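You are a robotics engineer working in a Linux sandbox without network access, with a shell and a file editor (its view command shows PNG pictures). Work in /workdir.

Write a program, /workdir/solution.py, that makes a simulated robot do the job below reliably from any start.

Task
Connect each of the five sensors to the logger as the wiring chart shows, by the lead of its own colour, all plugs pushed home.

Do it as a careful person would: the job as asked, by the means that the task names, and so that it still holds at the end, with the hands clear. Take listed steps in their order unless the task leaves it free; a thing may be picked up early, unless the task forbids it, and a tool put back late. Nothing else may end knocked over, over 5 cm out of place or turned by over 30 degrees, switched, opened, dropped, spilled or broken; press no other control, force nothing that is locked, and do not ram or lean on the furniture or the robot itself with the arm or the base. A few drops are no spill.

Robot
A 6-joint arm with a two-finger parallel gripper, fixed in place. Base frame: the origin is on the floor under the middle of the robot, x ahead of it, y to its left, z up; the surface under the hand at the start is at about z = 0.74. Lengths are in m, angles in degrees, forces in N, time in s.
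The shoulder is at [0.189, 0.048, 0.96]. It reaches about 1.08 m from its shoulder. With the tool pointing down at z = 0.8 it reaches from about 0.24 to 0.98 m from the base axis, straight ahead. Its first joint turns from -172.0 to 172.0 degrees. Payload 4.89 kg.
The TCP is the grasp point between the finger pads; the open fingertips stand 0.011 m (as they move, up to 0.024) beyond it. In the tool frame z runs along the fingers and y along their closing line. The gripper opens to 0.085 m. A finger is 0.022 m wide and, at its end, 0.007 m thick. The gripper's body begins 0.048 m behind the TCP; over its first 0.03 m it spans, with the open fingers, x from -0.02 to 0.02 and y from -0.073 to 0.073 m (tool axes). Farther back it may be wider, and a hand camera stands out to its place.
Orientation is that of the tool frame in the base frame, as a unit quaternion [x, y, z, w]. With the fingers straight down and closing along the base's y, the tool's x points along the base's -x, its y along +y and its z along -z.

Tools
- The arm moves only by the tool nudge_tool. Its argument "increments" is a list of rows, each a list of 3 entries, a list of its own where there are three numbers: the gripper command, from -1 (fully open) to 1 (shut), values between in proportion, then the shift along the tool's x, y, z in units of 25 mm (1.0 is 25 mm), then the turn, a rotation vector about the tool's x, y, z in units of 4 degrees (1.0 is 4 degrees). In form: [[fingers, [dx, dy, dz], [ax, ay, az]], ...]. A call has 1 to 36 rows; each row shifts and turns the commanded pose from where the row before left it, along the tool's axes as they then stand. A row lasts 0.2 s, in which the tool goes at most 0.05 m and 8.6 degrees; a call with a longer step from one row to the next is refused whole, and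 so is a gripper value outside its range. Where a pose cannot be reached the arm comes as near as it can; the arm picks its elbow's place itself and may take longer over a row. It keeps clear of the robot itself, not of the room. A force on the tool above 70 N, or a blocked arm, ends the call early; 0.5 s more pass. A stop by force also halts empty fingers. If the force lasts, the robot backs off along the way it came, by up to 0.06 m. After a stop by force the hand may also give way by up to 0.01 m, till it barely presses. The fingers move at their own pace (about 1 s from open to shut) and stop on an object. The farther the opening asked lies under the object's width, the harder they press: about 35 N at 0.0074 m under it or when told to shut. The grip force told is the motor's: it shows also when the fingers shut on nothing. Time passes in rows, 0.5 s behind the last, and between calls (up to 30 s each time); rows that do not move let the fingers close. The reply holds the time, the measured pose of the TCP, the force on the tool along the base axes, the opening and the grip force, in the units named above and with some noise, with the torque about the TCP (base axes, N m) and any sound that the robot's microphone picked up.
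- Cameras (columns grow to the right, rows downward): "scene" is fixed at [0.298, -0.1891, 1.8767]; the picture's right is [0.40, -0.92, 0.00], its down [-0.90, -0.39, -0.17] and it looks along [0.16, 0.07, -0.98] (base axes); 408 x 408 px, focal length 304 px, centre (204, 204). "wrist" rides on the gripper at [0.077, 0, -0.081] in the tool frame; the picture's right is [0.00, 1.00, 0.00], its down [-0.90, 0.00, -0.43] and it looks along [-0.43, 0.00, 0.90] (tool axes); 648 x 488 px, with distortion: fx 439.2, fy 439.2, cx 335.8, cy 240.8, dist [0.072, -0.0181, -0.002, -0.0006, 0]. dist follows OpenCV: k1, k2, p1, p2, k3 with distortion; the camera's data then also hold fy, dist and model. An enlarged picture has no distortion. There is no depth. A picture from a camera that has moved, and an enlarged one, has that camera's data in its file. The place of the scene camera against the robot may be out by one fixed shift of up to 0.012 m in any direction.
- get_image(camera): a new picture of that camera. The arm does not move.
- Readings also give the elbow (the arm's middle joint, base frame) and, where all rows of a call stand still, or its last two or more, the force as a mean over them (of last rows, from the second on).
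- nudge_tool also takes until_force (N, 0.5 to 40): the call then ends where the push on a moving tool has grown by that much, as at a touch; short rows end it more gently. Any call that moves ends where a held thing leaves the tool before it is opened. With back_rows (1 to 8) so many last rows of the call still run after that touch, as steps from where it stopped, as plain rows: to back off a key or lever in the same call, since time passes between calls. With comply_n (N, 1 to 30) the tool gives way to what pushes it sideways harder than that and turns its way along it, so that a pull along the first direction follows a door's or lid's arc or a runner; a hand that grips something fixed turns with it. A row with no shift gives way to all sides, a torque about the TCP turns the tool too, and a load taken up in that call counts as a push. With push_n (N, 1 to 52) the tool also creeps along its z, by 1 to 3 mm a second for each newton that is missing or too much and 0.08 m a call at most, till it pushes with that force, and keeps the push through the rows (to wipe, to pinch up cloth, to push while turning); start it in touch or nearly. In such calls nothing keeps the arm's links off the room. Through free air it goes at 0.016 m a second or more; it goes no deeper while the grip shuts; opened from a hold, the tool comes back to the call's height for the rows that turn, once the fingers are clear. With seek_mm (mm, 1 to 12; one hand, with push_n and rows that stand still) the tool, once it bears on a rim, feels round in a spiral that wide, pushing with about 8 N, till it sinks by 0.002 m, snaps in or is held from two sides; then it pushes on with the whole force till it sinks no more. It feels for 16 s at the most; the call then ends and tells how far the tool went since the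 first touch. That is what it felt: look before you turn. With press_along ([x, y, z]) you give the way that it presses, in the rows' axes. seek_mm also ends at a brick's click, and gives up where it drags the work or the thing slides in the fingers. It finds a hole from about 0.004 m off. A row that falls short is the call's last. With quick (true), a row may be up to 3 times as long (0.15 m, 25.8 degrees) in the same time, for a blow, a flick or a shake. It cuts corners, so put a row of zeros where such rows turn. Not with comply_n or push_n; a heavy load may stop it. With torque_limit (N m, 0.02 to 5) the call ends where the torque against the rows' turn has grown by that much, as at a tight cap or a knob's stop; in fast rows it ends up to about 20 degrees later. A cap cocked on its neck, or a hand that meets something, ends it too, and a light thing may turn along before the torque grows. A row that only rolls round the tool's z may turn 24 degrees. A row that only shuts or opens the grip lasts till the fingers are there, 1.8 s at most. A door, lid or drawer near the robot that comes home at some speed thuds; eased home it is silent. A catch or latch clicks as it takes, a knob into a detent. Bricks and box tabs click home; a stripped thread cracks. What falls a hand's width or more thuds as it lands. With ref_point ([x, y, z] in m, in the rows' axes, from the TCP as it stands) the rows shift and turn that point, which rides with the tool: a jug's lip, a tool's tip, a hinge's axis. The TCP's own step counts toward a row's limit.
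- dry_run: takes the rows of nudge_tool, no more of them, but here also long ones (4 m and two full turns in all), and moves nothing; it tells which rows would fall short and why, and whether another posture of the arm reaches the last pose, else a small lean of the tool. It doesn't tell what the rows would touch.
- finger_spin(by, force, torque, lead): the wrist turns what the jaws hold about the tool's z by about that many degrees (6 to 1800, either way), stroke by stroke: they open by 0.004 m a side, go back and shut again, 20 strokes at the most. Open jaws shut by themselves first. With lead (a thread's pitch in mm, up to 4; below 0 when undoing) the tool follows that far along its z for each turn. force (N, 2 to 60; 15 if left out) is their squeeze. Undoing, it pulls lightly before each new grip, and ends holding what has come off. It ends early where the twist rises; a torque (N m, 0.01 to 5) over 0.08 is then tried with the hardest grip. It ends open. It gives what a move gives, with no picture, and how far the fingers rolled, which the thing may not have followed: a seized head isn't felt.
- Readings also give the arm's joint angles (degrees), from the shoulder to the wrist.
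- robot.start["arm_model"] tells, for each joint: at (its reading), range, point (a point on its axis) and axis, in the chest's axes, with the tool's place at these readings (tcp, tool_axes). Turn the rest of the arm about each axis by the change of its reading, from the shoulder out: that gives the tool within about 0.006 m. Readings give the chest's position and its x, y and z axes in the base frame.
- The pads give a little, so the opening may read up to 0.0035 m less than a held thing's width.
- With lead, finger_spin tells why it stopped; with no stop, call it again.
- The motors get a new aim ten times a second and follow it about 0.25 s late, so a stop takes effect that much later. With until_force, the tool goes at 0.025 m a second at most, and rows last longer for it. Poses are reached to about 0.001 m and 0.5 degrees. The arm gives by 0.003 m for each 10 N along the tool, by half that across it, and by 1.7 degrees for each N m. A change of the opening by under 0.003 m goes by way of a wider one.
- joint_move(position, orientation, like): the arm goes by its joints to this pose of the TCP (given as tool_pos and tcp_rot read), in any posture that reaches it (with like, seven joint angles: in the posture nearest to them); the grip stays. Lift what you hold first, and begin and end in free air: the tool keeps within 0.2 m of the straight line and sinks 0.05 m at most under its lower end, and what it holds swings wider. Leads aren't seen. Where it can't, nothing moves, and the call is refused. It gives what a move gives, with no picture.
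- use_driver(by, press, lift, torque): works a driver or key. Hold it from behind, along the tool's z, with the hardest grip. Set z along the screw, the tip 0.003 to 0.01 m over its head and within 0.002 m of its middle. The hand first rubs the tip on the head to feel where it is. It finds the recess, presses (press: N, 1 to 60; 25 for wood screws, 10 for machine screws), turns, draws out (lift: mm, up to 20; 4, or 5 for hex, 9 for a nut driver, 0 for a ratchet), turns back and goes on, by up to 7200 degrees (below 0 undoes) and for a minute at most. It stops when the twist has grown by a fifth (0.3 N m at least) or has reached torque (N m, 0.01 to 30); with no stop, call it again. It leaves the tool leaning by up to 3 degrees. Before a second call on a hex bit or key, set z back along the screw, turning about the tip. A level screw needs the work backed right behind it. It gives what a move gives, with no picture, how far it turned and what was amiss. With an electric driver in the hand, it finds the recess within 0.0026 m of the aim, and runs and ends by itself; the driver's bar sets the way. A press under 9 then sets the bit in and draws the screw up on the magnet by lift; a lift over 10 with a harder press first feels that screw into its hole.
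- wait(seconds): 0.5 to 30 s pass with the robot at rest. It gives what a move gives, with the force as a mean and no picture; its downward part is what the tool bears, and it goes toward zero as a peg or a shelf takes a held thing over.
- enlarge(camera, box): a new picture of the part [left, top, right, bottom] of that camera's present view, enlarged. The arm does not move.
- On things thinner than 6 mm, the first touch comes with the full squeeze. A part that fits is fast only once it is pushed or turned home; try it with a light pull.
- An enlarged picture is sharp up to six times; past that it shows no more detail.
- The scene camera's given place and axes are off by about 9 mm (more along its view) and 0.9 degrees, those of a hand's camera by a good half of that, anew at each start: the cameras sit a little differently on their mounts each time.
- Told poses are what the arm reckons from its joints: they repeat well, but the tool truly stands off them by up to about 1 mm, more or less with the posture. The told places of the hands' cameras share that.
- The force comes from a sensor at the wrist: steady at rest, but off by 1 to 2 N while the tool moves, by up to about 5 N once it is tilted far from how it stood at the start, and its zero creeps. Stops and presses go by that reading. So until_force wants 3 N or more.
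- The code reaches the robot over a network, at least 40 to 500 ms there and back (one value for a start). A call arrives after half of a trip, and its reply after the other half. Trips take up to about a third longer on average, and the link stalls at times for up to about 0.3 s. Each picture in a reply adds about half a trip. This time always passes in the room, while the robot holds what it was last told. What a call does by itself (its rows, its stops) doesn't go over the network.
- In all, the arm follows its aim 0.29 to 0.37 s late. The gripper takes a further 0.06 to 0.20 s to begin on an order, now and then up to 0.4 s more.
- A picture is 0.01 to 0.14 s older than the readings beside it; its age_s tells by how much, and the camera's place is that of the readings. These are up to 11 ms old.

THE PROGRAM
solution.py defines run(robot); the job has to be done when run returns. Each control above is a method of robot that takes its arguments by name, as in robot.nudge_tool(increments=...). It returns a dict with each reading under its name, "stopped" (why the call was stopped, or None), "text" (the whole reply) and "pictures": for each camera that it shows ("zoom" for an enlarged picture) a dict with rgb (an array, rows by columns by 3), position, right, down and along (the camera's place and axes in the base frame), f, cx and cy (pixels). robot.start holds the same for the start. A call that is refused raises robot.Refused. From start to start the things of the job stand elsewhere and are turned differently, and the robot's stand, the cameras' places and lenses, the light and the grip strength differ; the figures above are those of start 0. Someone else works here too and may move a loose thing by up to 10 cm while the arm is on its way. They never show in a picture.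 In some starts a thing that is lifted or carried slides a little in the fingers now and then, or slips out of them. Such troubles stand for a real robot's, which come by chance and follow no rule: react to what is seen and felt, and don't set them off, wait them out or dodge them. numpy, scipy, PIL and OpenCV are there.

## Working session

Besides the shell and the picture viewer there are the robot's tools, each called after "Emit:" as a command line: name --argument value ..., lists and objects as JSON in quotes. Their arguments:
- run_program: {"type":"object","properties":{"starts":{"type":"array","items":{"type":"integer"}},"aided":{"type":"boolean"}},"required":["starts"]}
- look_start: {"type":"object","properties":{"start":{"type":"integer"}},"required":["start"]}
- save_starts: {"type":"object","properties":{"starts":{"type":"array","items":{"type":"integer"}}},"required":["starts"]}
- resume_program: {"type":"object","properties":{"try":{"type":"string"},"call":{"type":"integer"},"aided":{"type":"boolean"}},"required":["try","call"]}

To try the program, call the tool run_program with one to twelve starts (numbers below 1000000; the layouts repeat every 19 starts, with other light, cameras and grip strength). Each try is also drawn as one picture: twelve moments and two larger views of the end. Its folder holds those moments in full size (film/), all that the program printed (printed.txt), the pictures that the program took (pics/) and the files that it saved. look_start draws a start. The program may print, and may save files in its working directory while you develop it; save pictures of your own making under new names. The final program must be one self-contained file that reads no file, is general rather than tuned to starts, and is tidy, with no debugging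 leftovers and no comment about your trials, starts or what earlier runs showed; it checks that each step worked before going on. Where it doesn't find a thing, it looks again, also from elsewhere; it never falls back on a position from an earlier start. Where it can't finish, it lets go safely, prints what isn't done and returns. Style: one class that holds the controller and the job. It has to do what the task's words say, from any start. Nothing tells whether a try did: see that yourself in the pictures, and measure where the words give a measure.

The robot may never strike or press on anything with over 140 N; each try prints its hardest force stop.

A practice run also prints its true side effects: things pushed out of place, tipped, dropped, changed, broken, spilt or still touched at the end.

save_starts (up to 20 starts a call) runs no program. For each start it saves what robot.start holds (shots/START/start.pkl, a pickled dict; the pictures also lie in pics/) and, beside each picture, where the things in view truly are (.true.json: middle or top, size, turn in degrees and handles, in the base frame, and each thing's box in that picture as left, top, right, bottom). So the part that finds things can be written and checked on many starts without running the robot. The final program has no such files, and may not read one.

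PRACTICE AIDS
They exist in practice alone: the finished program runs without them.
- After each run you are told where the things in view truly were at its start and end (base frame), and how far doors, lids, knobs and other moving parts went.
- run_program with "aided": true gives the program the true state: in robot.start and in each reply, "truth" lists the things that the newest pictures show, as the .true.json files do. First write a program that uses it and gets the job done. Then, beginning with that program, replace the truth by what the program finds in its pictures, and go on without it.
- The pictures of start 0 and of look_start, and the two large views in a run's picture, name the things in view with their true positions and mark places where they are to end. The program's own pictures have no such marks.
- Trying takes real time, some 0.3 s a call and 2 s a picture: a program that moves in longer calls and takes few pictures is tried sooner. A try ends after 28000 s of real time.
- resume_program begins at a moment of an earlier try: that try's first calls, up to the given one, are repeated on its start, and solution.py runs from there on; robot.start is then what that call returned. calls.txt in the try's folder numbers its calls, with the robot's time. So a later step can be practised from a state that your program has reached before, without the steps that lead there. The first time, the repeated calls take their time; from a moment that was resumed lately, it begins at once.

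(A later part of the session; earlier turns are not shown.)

```bash
cd /workdir && ls && ls -d runs/021* tries/021* 2>/dev/null | head -20; cat tmp/ends.py; wc -l solution.py
```

```text
__pycache__
build.sh
pics
runs
shots
solution.py
src
start0
tmp
runs/021_start200
runs/021_start201
runs/021_start202
runs/021_start203
runs/021_start204
runs/021_start205
runs/021_start206
runs/021_start207
runs/021_start208
runs/021_start209
runs/021_start210
runs/021_start211
import sys, glob, cv2, numpy as np
rows = []
for run in sys.argv[1:]:
    ps = sorted(glob.glob(f'/workdir/runs/{run}/pics/*wrist.png'), key=lambda p: int(p.split('/')[-1].split('_')[0]))[-2:]
    ims = [cv2.imread(p)[::-1, ::-1][165:365, 70:570].copy() for p in ps]
    cv2.putText(ims[0], run[-3:], (2, 190), 0, 0.8, (0, 0, 0), 2)
    rows.append(cv2.resize(np.hstack(ims), None, fx=0.75, fy=0.75, interpolation=cv2.INTER_AREA))
rows += [0 * rows[0]] * (len(rows) % 2)
cv2.imwrite('/workdir/tmp/m.jpg', np.vstack([np.hstack(rows[i:i + 2]) for i in range(0, len(rows), 2)]), [1, 90])
1597 solution.py
```

```bash
cd /workdir && python3 tmp/ends.py 021_start{200..211} && ls runs/021_start211 | head; cat runs/021_start211/printed.txt; cat runs/021_start209/printed.txt
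```

```text
calls.txt
film
film.png
pics
printed.txt
solution.py
Trouble: the fingers did not shut on the lead alone.
Trouble: the fingers did not shut on the lead alone.
Trouble: the fingers did not shut on the lead alone.
Trouble: there is no room for the fingers.
Trouble: the fingers did not shut on the lead alone.
All five leads are connected.
Trouble: the lead caught on something.
Trouble: the lead caught on something.
Trouble: the fingers did not shut on the lead alone.
Trouble: the lead caught on something.
All five leads are connected.
```

View /workdir/tmp/m.jpg

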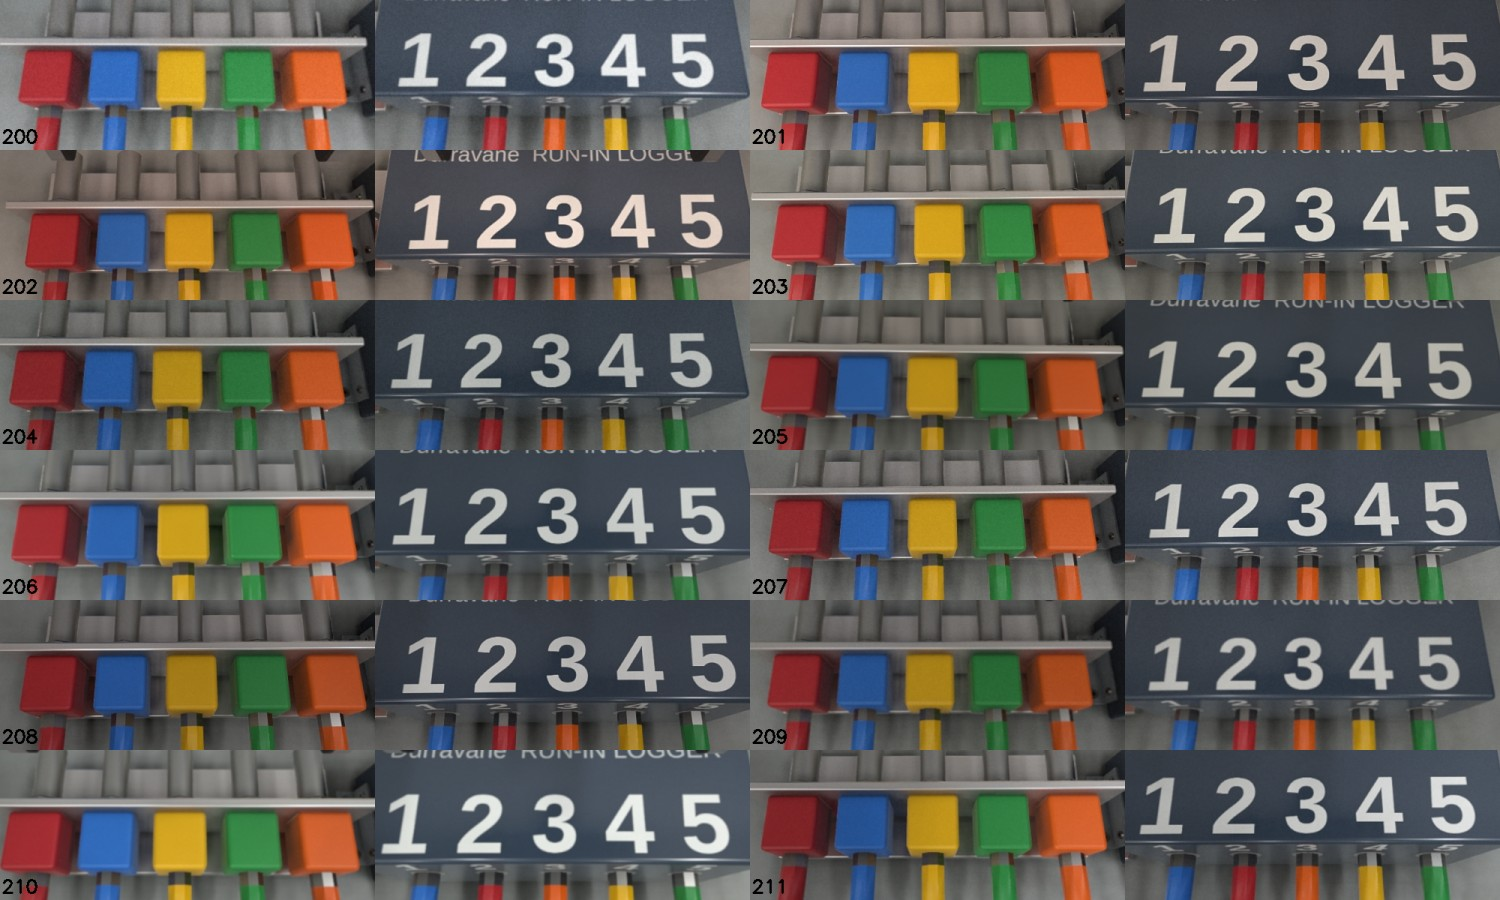

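Emit:
run_program --starts '[212,213,214,215,216,217,218,230,237,228,240,245]'

```text
start 212: the program ran to its end; ended at 889 s after 416 calls; force stops 0; side effects: none; picture: runs/022_start212/film.png
truly, at the start (base frame, m): red lead middle [0.565, 0.147, 0.743]; red plug middle [0.71, 0.178, 0.747], turned -86.0 degrees; red plug middle [0.713, 0.134, 0.747], turned -86.0 degrees; blue lead middle [0.792, -0.394, 0.751]; blue plug middle [0.912, -0.435, 0.747], turned -118.0 degrees; blue plug middle [0.892, -0.473, 0.747], turned -118.0 degrees; yellow lead middle [0.576, 0.285, 0.743]; yellow plug middle [0.724, 0.299, 0.747], turned -93.0 degrees; yellow plug middle [0.721, 0.255, 0.747], turned -93.0 degrees; green lead middle [0.715, -0.701, 0.743]; green plug middle [0.837, -0.618, 0.747], turned -65.0 degrees; green plug middle [0.856, -0.658, 0.747], turned -65.0 degrees; orange lead middle [0.679, -0.496, 0.743]; orange plug middle [0.796, -0.406, 0.747], turned -61.0 degrees; orange plug middle [0.817, -0.444, 0.747], turned -61.0 degrees
truly, at the end (base frame, m): red lead middle [0.531, -0.083, 0.771]; red plug middle [0.624, 0.068, 0.787], turned -89.0 degrees; red plug middle [0.624, -0.233, 0.788], turned 90.0 degrees; blue lead middle [0.53, -0.108, 0.771]; blue plug middle [0.624, -0.194, 0.788], turned -90.0 degrees; blue plug middle [0.624, 0.024, 0.787], turned -90.0 degrees; yellow lead middle [0.51, -0.166, 0.776]; yellow plug middle [0.624, -0.312, 0.788], turned -90.0 degrees; yellow plug middle [0.624, -0.02, 0.788], turned -90.0 degrees; green lead middle [0.526, -0.205, 0.779]; green plug middle [0.624, -0.064, 0.788], turned -90.0 degrees; green plug middle [0.624, -0.352, 0.789], turned 91.0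 degrees; orange lead middle [0.496, -0.192, 0.763]; orange plug middle [0.624, -0.273, 0.788], turned -90.0 degrees; orange plug middle [0.624, -0.108, 0.788], turned -90.0 degrees; wiring chart middle [0.888, -0.112, 0.873], turned -99.0 degrees
All five leads are connected.

start 213: the program ran to its end; ended at 989 s after 444 calls; force stops 0; side effects: none; picture: runs/022_start213/film.png
truly, at the start (base frame, m): red lead middle [0.417, 0.088, 0.743]; red plug middle [0.565, 0.081, 0.747], turned -101.0 degrees; red plug middle [0.557, 0.038, 0.747], turned -101.0 degrees; blue lead middle [0.683, -0.633, 0.744]; blue plug middle [0.78, -0.525, 0.747], turned -90.0 degrees; blue plug middle [0.779, -0.569, 0.747], turned -91.0 degrees; yellow lead middle [0.641, 0.062, 0.743]; yellow plug middle [0.756, 0.044, 0.747], turned -70.0 degrees; yellow plug middle [0.772, 0.003, 0.747], turned -70.0 degrees; green lead middle [0.641, -0.736, 0.743]; green plug middle [0.786, -0.722, 0.747], turned -95.0 degrees; green plug middle [0.789, -0.766, 0.747], turned -95.0 degrees; orange lead middle [0.56, -0.649, 0.743]; orange plug middle [0.695, -0.572, 0.747], turned -62.0 degrees; orange plug middle [0.697, -0.621, 0.747], turned -67.0 degrees; wiring chart middle [0.789, -0.253, 0.873], turned -94.0 degrees
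truly, at the end (base frame, m): red lead middle [0.427, -0.182, 0.772]; red plug middle [0.523, -0.032, 0.787], turned -89.0 degrees; red plug middle [0.523, -0.333, 0.787], turned 89.0 degrees; blue lead middle [0.419, -0.203, 0.774]; blue plug middle [0.524, -0.294, 0.788], turned -90.0 degrees; blue plug middle [0.524, -0.076, 0.788], turned -90.0 degrees; yellow lead middle [0.427, -0.264, 0.77]; yellow plug middle [0.523, -0.12, 0.787], turned -89.0 degrees; yellow plug middle [0.524, -0.412, 0.787], turned 89.0 degrees; green lead middle [0.423, -0.306, 0.78]; green plug middle [0.524, -0.164, 0.788], turned -89.0 degrees; green plug middle [0.524, -0.452, 0.788], turned 90.0 degrees; orange lead middle [0.396, -0.292, 0.765]; orange plug middle [0.523, -0.373, 0.787], turned -91.0 degrees; orange plug middle [0.524, -0.208, 0.788], turned -89.0 degrees; wiring chart middle [0.789, -0.253, 0.873], turned -94.0 degrees
Trouble: there is no free way for the arm.
Trouble: the fingers did not shut on the lead alone.
All five leads are connected.

start 214: the program ran to its end; ended at 1018 s after 449 calls; force stops 0; side effects: none; picture: runs/022_start214/film.png
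truly, at the start (base frame, m): red lead middle [0.642, 0.141, 0.743]; red plug middle [0.76, 0.073, 0.747], turned -129.0 degrees; red plug middle [0.733, 0.039, 0.747], turned -129.0 degrees; blue lead middle [0.625, -0.596, 0.743]; blue plug middle [0.757, -0.546, 0.747], turned -71.0 degrees; blue plug middle [0.771, -0.587, 0.747], turned -71.0 degrees; yellow lead middle [0.429, 0.124, 0.743]; yellow plug middle [0.533, 0.23, 0.747], turned -53.0 degrees; yellow plug middle [0.56, 0.194, 0.747], turned -53.0 degrees; green lead middle [0.625, -0.691, 0.743]; green plug middle [0.771, -0.665, 0.747], turned -88.0 degrees; green plug middle [0.772, -0.709, 0.747], turned -88.0 degrees; orange lead middle [0.54, -0.564, 0.743]; orange plug middle [0.681, -0.517, 0.747], turned -80.0 degrees; orange plug middle [0.689, -0.56, 0.747], turned -80.0 degrees; wiring chart middle [0.786, -0.237, 0.873], turned -99.0 degrees
truly, at the end (base frame, m): red lead middle [0.421, -0.136, 0.774]; red plug middle [0.524, -0.283, 0.788], turned -90.0 degrees; red plug middle [0.524, 0.018, 0.788], turned -90.0 degrees; blue lead middle [0.415, -0.126, 0.779]; blue plug middle [0.524, -0.026, 0.788], turned -90.0 degrees; blue plug middle [0.524, -0.244, 0.788], turned 90.0 degrees; yellow lead middle [0.418, -0.215, 0.77]; yellow plug middle [0.524, -0.363, 0.787], turned -90.0 degrees; yellow plug middle [0.524, -0.07, 0.788], turned -90.0 degrees; green lead middle [0.416, -0.257, 0.777]; green plug middle [0.524, -0.402, 0.788], turned -90.0 degrees; green plug middle [0.524, -0.114, 0.788], turned -90.0 degrees; orange lead middle [0.397, -0.233, 0.776]; orange plug middle [0.524, -0.158, 0.788], turned 90.0 degrees; orange plug middle [0.524, -0.323, 0.788], turned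 -90.0 degrees; wiring chart middle [0.786, -0.237, 0.873], turned -99.0 degrees
Trouble: the plug sits badly in the fingers.
All five leads are connected.

start 215: the program ran to its end; ended at 851 s after 394 calls; force stops 0; side effects: none; picture: runs/022_start215/film.png
truly, at the start (base frame, m): red lead middle [0.457, 0.214, 0.743]; red plug middle [0.605, 0.22, 0.747], turned -96.0 degrees; red plug middle [0.601, 0.176, 0.747], turned -96.0 degrees; blue lead middle [0.699, -0.406, 0.743]; blue plug middle [0.853, -0.418, 0.747], turned -104.0 degrees; blue plug middle [0.832, -0.458, 0.747], turned -100.0 degrees; yellow lead middle [0.471, 0.405, 0.743]; yellow plug middle [0.613, 0.361, 0.747], turned -116.0 degrees; yellow plug middle [0.594, 0.322, 0.747], turned -116.0 degrees; green lead middle [0.637, -0.59, 0.743]; green plug middle [0.785, -0.579, 0.747], turned -94.0 degrees; green plug middle [0.781, -0.623, 0.747], turned -94.0 degrees; orange lead middle [0.615, -0.379, 0.744]; orange plug middle [0.761, -0.368, 0.747], turned -97.0 degrees; orange plug middle [0.761, -0.407, 0.747], turned -94.0 degrees
truly, at the end (base frame, m): red lead middle [0.481, -0.033, 0.772]; red plug middle [0.574, 0.118, 0.788], turned -90.0 degrees; red plug middle [0.574, -0.183, 0.788], turned 90.0 degrees; blue lead middle [0.455, -0.044, 0.782]; blue plug middle [0.574, 0.074, 0.788], turned -89.0 degrees; blue plug middle [0.574, -0.144, 0.788], turned -90.0 degrees; yellow lead middle [0.453, -0.103, 0.772]; yellow plug middle [0.574, -0.263, 0.788], turned -90.0 degrees; yellow plug middle [0.574, 0.03, 0.788], turned -90.0 degrees; green lead middle [0.459, -0.155, 0.776]; green plug middle [0.574, -0.302, 0.788], turned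 -90.0 degrees; green plug middle [0.574, -0.014, 0.789], turned -90.0 degrees; orange lead middle [0.467, -0.107, 0.779]; orange plug middle [0.574, -0.058, 0.788], turned 91.0 degrees; orange plug middle [0.574, -0.222, 0.787], turned -92.0 degrees; wiring chart middle [0.852, -0.12, 0.873], turned -94.0 degrees
All five leads are connected.

start 216: the program ran to its end; ended at 893 s after 380 calls; force stops 0; side effects: none; picture: runs/022_start216/film.png
truly, at the start (base frame, m): red lead middle [0.579, 0.108, 0.767]; red plug middle [0.703, 0.175, 0.747], turned -76.0 degrees; red plug middle [0.713, 0.132, 0.747], turned -76.0 degrees; blue lead middle [0.445, -0.506, 0.743]; blue plug middle [0.591, -0.533, 0.747], turned -109.0 degrees; blue plug middle [0.577, -0.573, 0.747], turned -109.0 degrees; yellow lead middle [0.436, 0.194, 0.743]; yellow plug middle [0.567, 0.265, 0.747], turned -70.0 degrees; yellow plug middle [0.582, 0.223, 0.747], turned -70.0 degrees; green lead middle [0.556, -0.586, 0.743]; green plug middle [0.697, -0.54, 0.747], turned -81.0 degrees; green plug middle [0.704, -0.584, 0.747], turned -81.0 degrees; orange lead middle [0.696, -0.406, 0.77]; orange plug middle [0.673, -0.322, 0.747], turned -85.0 degrees; orange plug middle [0.673, -0.364, 0.747], turned -84.0 degrees
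truly, at the end (base frame, m): red lead middle [0.444, -0.087, 0.763]; red plug middle [0.524, 0.068, 0.788], turned -89.0 degrees; red plug middle [0.524, -0.233, 0.788], turned -90.0 degrees; blue lead middle [0.405, -0.087, 0.767]; blue plug middle [0.524, -0.194, 0.788], turned -90.0 degrees; blue plug middle [0.524, 0.024, 0.788], turned -90.0 degrees; yellow lead middle [0.437, -0.168, 0.768]; yellow plug middle [0.524, -0.02, 0.788], turned -89.0 degrees; yellow plug middle [0.524, -0.313, 0.788], turned -90.0 degrees; green lead middle [0.427, -0.207, 0.773]; green plug middle [0.524, -0.064, 0.788], turned -91.0 degrees; green plug middle [0.524, -0.352, 0.788], turned -90.0 degrees; orange lead middle [0.491, -0.264, 0.771]; orange plug middle [0.524, -0.108, 0.788], turned -89.0 degrees; orange plug middle [0.524, -0.273, 0.788], turned -90.0 degrees; wiring chart middle [0.872, -0.245, 0.873], turned -92.0 degrees
All five leads are connected.

start 217: the program ran to its end; ended at 890 s after 383 calls; force stops 0; side effects: none; picture: runs/022_start217/film.png
truly, at the start (base frame, m): red lead middle [0.522, 0.153, 0.743]; red plug middle [0.669, 0.172, 0.747], turned -91.0 degrees; red plug middle [0.668, 0.128, 0.747], turned -91.0 degrees; blue lead middle [0.643, -0.612, 0.743]; blue plug middle [0.763, -0.525, 0.747], turned -62.0 degrees; blue plug middle [0.783, -0.563, 0.747], turned -62.0 degrees; yellow lead middle [0.629, 0.207, 0.743]; yellow plug middle [0.772, 0.225, 0.747], turned -82.0 degrees; yellow plug middle [0.778, 0.182, 0.747], turned -82.0 degrees; green lead middle [0.415, -0.627, 0.743]; green plug middle [0.561, -0.655, 0.747], turned -110.0 degrees; green plug middle [0.545, -0.697, 0.747],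 turned -110.0 degrees; orange lead middle [0.516, -0.528, 0.743]; orange plug middle [0.636, -0.442, 0.747], turned -63.0 degrees; orange plug middle [0.656, -0.481, 0.747], turned -63.0 degrees
truly, at the end (base frame, m): red lead middle [0.426, -0.082, 0.762]; red plug middle [0.524, -0.233, 0.788], turned -90.0 degrees; red plug middle [0.524, 0.068, 0.788], turned -90.0 degrees; blue lead middle [0.403, -0.092, 0.771]; blue plug middle [0.524, -0.194, 0.787], turned -90.0 degrees; blue plug middle [0.524, 0.024, 0.788], turned -90.0 degrees; yellow lead middle [0.431, -0.164, 0.771]; yellow plug middle [0.524, -0.02, 0.788], turned -89.0 degrees; yellow plug middle [0.524, -0.312, 0.787], turned 1.0 degrees; green lead middle [0.434, -0.203, 0.776]; green plug middle [0.524, -0.064, 0.789], turned -89.0 degrees; green plug middle [0.524, -0.352, 0.788], turned -90.0 degrees; orange lead middle [0.399, -0.182, 0.767]; orange plug middle [0.524, -0.108, 0.788], turned 91.0 degrees; orange plug middle [0.524, -0.273, 0.788], turned -90.0 degrees; wiring chart middle [0.794, -0.117, 0.873], turned -88.0 degrees
All five leads are connected.

start 218: the program ran to its end; ended at 949 s after 405 calls; force stops 0; side effects: none; picture: runs/022_start218/film.png
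truly, at the start (base frame, m): red lead middle [0.612, 0.088, 0.743]; red plug middle [0.762, 0.089, 0.747], turned -105.0 degrees; red plug middle [0.751, 0.047, 0.747], turned -105.0 degrees; blue lead middle [0.62, -0.659, 0.743]; blue plug middle [0.747, -0.583, 0.747], turned -68.0 degrees; blue plug middle [0.764, -0.624, 0.747], turned -68.0 degrees; yellow lead middle [0.427, 0.166, 0.743]; yellow plug middle [0.574, 0.182, 0.747], turned -92.0 degrees; yellow plug middle [0.572, 0.138, 0.747], turned -92.0 degrees; green lead middle [0.528, -0.814, 0.743]; green plug middle [0.645, -0.723, 0.747], turned -61.0 degrees; green plug middle [0.667, -0.761, 0.747], turned -61.0 degrees; orange lead middle [0.65, -0.511, 0.743]; orange plug middle [0.791, -0.457, 0.747], turned -87.0 degrees; orange plug middle [0.793, -0.501, 0.747], turned -87.0 degrees; wiring chart middle [0.787, -0.208, 0.873], turned -90.0 degrees
truly, at the end (base frame, m): red lead middle [0.431, -0.183, 0.77]; red plug middle [0.524, -0.032, 0.788], turned -89.0 degrees; red plug middle [0.524, -0.333, 0.788], turned 90.0 degrees; blue lead middle [0.395, -0.201, 0.774]; blue plug middle [0.524, -0.294, 0.788], turned -90.0 degrees; yellow lead middle [0.428, -0.262, 0.772]; yellow plug middle [0.523, -0.413, 0.787], turned 0.0 degrees; green lead middle [0.427, -0.306, 0.778]; green plug middle [0.524, -0.164, 0.788], turned -89.0 degrees; green plug middle [0.524, -0.452, 0.788], turned 90.0 degrees; orange lead middle [0.415, -0.266, 0.76]; orange plug middle [0.524, -0.208, 0.788], turned -90.0 degrees; orange plug middle [0.523, -0.373, 0.787], turned -91.0 degrees; wiring chart middle [0.787, -0.208, 0.873], turned -90.0 degrees
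Trouble: the fingers met something on their way down.
All five leads are connected.

start 230: the program ran to its end; ended at 985 s after 447 calls; force stops 0; side effects: none; picture: runs/022_start230/film.png
truly, at the start (base frame, m): red lead middle [0.665, 0.224, 0.743]; red plug middle [0.815, 0.228, 0.747], turned -101.0 degrees; red plug middle [0.807, 0.185, 0.747], turned -94.0 degrees; blue lead middle [0.816, -0.466, 0.746]; blue plug middle [0.92, -0.365, 0.747], turned -52.0 degrees; blue plug middle [0.947, -0.399, 0.747], turned -52.0 degrees; yellow lead middle [0.582, 0.253, 0.743]; yellow plug middle [0.7, 0.333, 0.747], turned -75.0 degrees; yellow plug middle [0.741, 0.266, 0.748], turned -72.0 degrees; green lead middle [0.714, -0.522, 0.744]; green plug middle [0.856, -0.537, 0.747], turned -105.0 degrees; green plug middle [0.855, -0.582, 0.747], turned -106.0 degrees; orange lead middle [0.691, -0.453, 0.744]; orange plug middle [0.839, -0.43, 0.747], turned -89.0 degrees; orange plug middle [0.834, -0.474, 0.747], turned -94.0 degrees
truly, at the end (base frame, m): red lead middle [0.559, -0.031, 0.774]; red plug middle [0.674, 0.118, 0.788], turned 90.0 degrees; red plug middle [0.674, -0.183, 0.788], turned 90.0 degrees; blue lead middle [0.563, -0.036, 0.768]; blue plug middle [0.674, 0.074, 0.788], turned -90.0 degrees; blue plug middle [0.674, -0.144, 0.788], turned 89.0 degrees; yellow lead middle [0.577, -0.115, 0.774]; yellow plug middle [0.674, 0.03, 0.788], turned -89.0 degrees; yellow plug middle [0.674, -0.263, 0.788], turned 89.0 degrees; green lead middle [0.572, -0.156, 0.771]; green plug middle [0.674, -0.302, 0.788], turned -90.0 degrees; green plug middle [0.674, -0.014, 0.788], turned -90.0 degrees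; orange lead middle [0.544, -0.148, 0.771]; orange plug middle [0.674, -0.058, 0.788], turned 90.0 degrees; orange plug middle [0.674, -0.223, 0.788], turned 90.0 degrees; wiring chart middle [0.921, -0.074, 0.873], turned -95.0 degrees
Trouble: the fingers did not shut on the lead alone.
All five leads are connected.

start 237: the program ran to its end; ended at 990 s after 430 calls; force stops 0; side effects: none; picture: runs/022_start237/film.png
truly, at the start (base frame, m): red lead middle [0.612, 0.089, 0.743]; red plug middle [0.762, 0.09, 0.747], turned -105.0 degrees; blue lead middle [0.62, -0.659, 0.743]; blue plug middle [0.747, -0.583, 0.747], turned -68.0 degrees; blue plug middle [0.764, -0.624, 0.747], turned -68.0 degrees; yellow lead middle [0.427, 0.166, 0.743]; yellow plug middle [0.574, 0.182, 0.747], turned -92.0 degrees; yellow plug middle [0.572, 0.138, 0.747], turned -92.0 degrees; green lead middle [0.528, -0.813, 0.743]; green plug middle [0.645, -0.722, 0.747], turned -61.0 degrees; green plug middle [0.667, -0.761, 0.747], turned -61.0 degrees; orange lead middle [0.65, -0.51, 0.743]; orange plug middle [0.791, -0.456, 0.747], turned -87.0 degrees; orange plug middle [0.793, -0.5, 0.747], turned -87.0 degrees; wiring chart middle [0.787, -0.208, 0.873], turned -90.0 degrees
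truly, at the end (base frame, m): red lead middle [0.431, -0.183, 0.771]; red plug middle [0.524, -0.032, 0.788], turned -90.0 degrees; red plug middle [0.524, -0.333, 0.788], turned 90.0 degrees; blue lead middle [0.408, -0.199, 0.771]; blue plug middle [0.524, -0.294, 0.788], turned -90.0 degrees; blue plug middle [0.524, -0.076, 0.788], turned -90.0 degrees; yellow lead middle [0.404, -0.261, 0.772]; yellow plug middle [0.524, -0.412, 0.788], turned -90.0 degrees; yellow plug middle [0.524, -0.12, 0.788], turned -89.0 degrees; green lead middle [0.43, -0.303, 0.778]; green plug middle [0.524, -0.164, 0.788], turned -89.0 degrees; green plug middle [0.524, -0.452, 0.788], turned 91.0 degrees; orange lead middle [0.414, -0.28, 0.758]; orange plug middle [0.524, -0.208, 0.787], turned -90.0 degrees; orange plug middle [0.524, -0.373, 0.787], turned -91.0 degrees; wiring chart middle [0.787, -0.208, 0.873], turned -90.0 degrees
Trouble: the plug sits badly in the fingers.
All five leads are connected.

start 228: the program ran to its end; ended at 890 s after 397 calls; force stops 0; side effects: none; picture: runs/022_start228/film.png
truly, at the start (base frame, m): red lead middle [0.649, 0.147, 0.743]; red plug middle [0.772, 0.134, 0.747], turned -72.0 degrees; red plug middle [0.786, 0.092, 0.747], turned -72.0 degrees; blue lead middle [0.521, -0.459, 0.744]; blue plug middle [0.665, -0.488, 0.748], turned -117.0 degrees; blue plug middle [0.655, -0.523, 0.747], turned -111.0 degrees; yellow lead middle [0.588, 0.328, 0.743]; yellow plug middle [0.735, 0.343, 0.747], turned -93.0 degrees; yellow plug middle [0.733, 0.299, 0.747], turned -93.0 degrees; green lead middle [0.63, -0.486, 0.743]; green plug middle [0.778, -0.482, 0.747], turned -100.0 degrees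; green plug middle [0.773, -0.526, 0.747], turned -97.0 degrees; orange lead middle [0.41, -0.36, 0.743]; orange plug middle [0.556, -0.385, 0.747], turned -107.0 degrees; orange plug middle [0.549, -0.404, 0.747], turned -99.0 degrees
truly, at the end (base frame, m): red lead middle [0.433, -0.025, 0.773]; red plug middle [0.524, 0.118, 0.788], turned 90.0 degrees; red plug middle [0.524, -0.183, 0.788], turned -90.0 degrees; blue lead middle [0.409, -0.035, 0.77]; blue plug middle [0.524, -0.144, 0.788], turned -90.0 degrees; blue plug middle [0.524, 0.074, 0.788], turned -90.0 degrees; yellow lead middle [0.421, -0.115, 0.767]; yellow plug middle [0.524, -0.263, 0.788], turned -90.0 degrees; yellow plug middle [0.524, 0.03, 0.788], turned -90.0 degrees; green lead middle [0.455, -0.175, 0.783]; green plug middle [0.524, -0.015, 0.788], turned 91.0 degrees; green plug middle [0.523, -0.302, 0.788], turned -91.0 degrees; orange lead middle [0.396, -0.139, 0.759]; orange plug middle [0.523, -0.223, 0.787], turned -90.0 degrees; orange plug middle [0.523, -0.058, 0.787], turned -90.0 degrees; wiring chart middle [0.858, -0.225, 0.873], turned -102.0 degrees
All five leads are connected.

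start 240: the program ran to its end; ended at 910 s after 398 calls; force stops 0; side effects: none; picture: runs/022_start240/film.png
truly, at the start (base frame, m): red lead middle [0.739, 0.193, 0.743]; red plug middle [0.884, 0.162, 0.747], turned -110.0 degrees; red plug middle [0.868, 0.121, 0.747], turned -110.0 degrees; blue lead middle [0.552, -0.58, 0.744]; blue plug middle [0.685, -0.513, 0.747], turned -67.0 degrees; blue plug middle [0.701, -0.57, 0.748], turned -78.0 degrees; yellow lead middle [0.573, 0.298, 0.743]; yellow plug middle [0.721, 0.305, 0.747], turned -96.0 degrees; yellow plug middle [0.716, 0.261, 0.747], turned -96.0 degrees; green lead middle [0.696, -0.563, 0.743]; green plug middle [0.844, -0.58, 0.747], turned -106.0 degrees; green plug middle [0.832, -0.621, 0.747], turned -104.0 degrees; orange lead middle [0.63, -0.419, 0.743]; orange plug middle [0.775, -0.449, 0.747], turned -110.0 degrees; orange plug middle [0.76, -0.491, 0.747], turned -110.0 degrees
truly, at the end (base frame, m): red lead middle [0.531, -0.083, 0.77]; red plug middle [0.624, 0.068, 0.788], turned -90.0 degrees; red plug middle [0.624, -0.233, 0.788], turned 90.0 degrees; blue lead middle [0.504, -0.085, 0.768]; blue plug middle [0.624, -0.194, 0.788], turned -90.0 degrees; blue plug middle [0.624, 0.024, 0.788], turned -90.0 degrees; yellow lead middle [0.519, -0.165, 0.769]; yellow plug middle [0.624, -0.312, 0.788], turned -90.0 degrees; yellow plug middle [0.624, -0.02, 0.788], turned -90.0 degrees; green lead middle [0.524, -0.207, 0.777]; green plug middle [0.624, -0.064, 0.788], turned -90.0 degrees; green plug middle [0.624, -0.352, 0.788], turned 91.0 degrees; orange lead middle [0.496, -0.188, 0.76]; orange plug middle [0.624, -0.273, 0.787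], turned -90.0 degrees; orange plug middle [0.624, -0.108, 0.788], turned -90.0 degrees; wiring chart middle [0.905, -0.158, 0.873], turned -86.0 degrees
All five leads are connected.

start 245: the program ran to its end; ended at 851 s after 381 calls; force stops 0; side effects: none; picture: runs/022_start245/film.png
truly, at the start (base frame, m): red lead middle [0.566, 0.178, 0.743]; red plug middle [0.709, 0.186, 0.747], turned -95.0 degrees; red plug middle [0.714, 0.144, 0.747], turned -93.0 degrees; blue lead middle [0.587, -0.483, 0.743]; blue plug middle [0.727, -0.522, 0.747], turned -116.0 degrees; blue plug middle [0.714, -0.565, 0.747], turned -114.0 degrees; yellow lead middle [0.587, 0.24, 0.744]; yellow plug middle [0.722, 0.305, 0.747], turned -72.0 degrees; yellow plug middle [0.732, 0.263, 0.747], turned -76.0 degrees; green lead middle [0.457, -0.737, 0.743]; green plug middle [0.581, -0.656, 0.747], turned -66.0 degrees; green plug middle [0.599, -0.697, 0.747], turned -66.0 degrees; orange lead middle [0.478, -0.375, 0.744]; orange plug middle [0.608, -0.447, 0.747], turned -128.0 degrees; orange plug middle [0.583, -0.481, 0.747], turned -124.0 degrees; wiring chart middle [0.828, -0.165, 0.873], turned -95.0 degrees
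truly, at the end (base frame, m): red lead middle [0.416, -0.09, 0.771]; red plug middle [0.524, -0.233, 0.788], turned -90.0 degrees; red plug middle [0.524, 0.068, 0.788], turned -90.0 degrees; blue lead middle [0.406, -0.084, 0.763]; blue plug middle [0.524, -0.194, 0.788], turned -90.0 degrees; blue plug middle [0.524, 0.024, 0.788], turned -90.0 degrees; yellow lead middle [0.402, -0.153, 0.775]; yellow plug middle [0.524, -0.02, 0.788], turned 90.0 degrees; yellow plug middle [0.524, -0.313, 0.788], turned 90.0 degrees; green lead middle [0.417, -0.208, 0.771]; green plug middle [0.524, -0.352, 0.788], turned -90.0 degrees; green plug middle [0.524, -0.064, 0.788], turned -90.0 degrees; orange lead middle [0.397, -0.186, 0.759]; orange plug middle [0.524, -0.273, 0.787], turned -90.0 degrees; orange plug middle [0.524, -0.108, 0.788], turned -90.0 degrees; wiring chart middle [0.828, -0.165, 0.873], turned -95.0 degrees
All five leads are connected.
```

```bash
cd /workdir && python3 tmp/ends.py 022_start{212..218} 022_start230 022_start237 022_start228 022_start240 022_start245 && cmp solution.py runs/022_start245/solution.py && echo same; grep -n "open(\|import \|pickle\|truth" solution.py
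```

```text
same
12:import functools
13:import itertools
14:from types import SimpleNamespace
16:import cv2
17:import numpy as np
18:from scipy import ndimage, optimize
19:from scipy.spatial import ConvexHull, cKDTree
20:from scipy.spatial.transform import Rotation
1212:    def moves_into_the_open(self, least):
1243:        for (move, end), rise in itertools.product(self.moves_into_the_open(least), rises):
```

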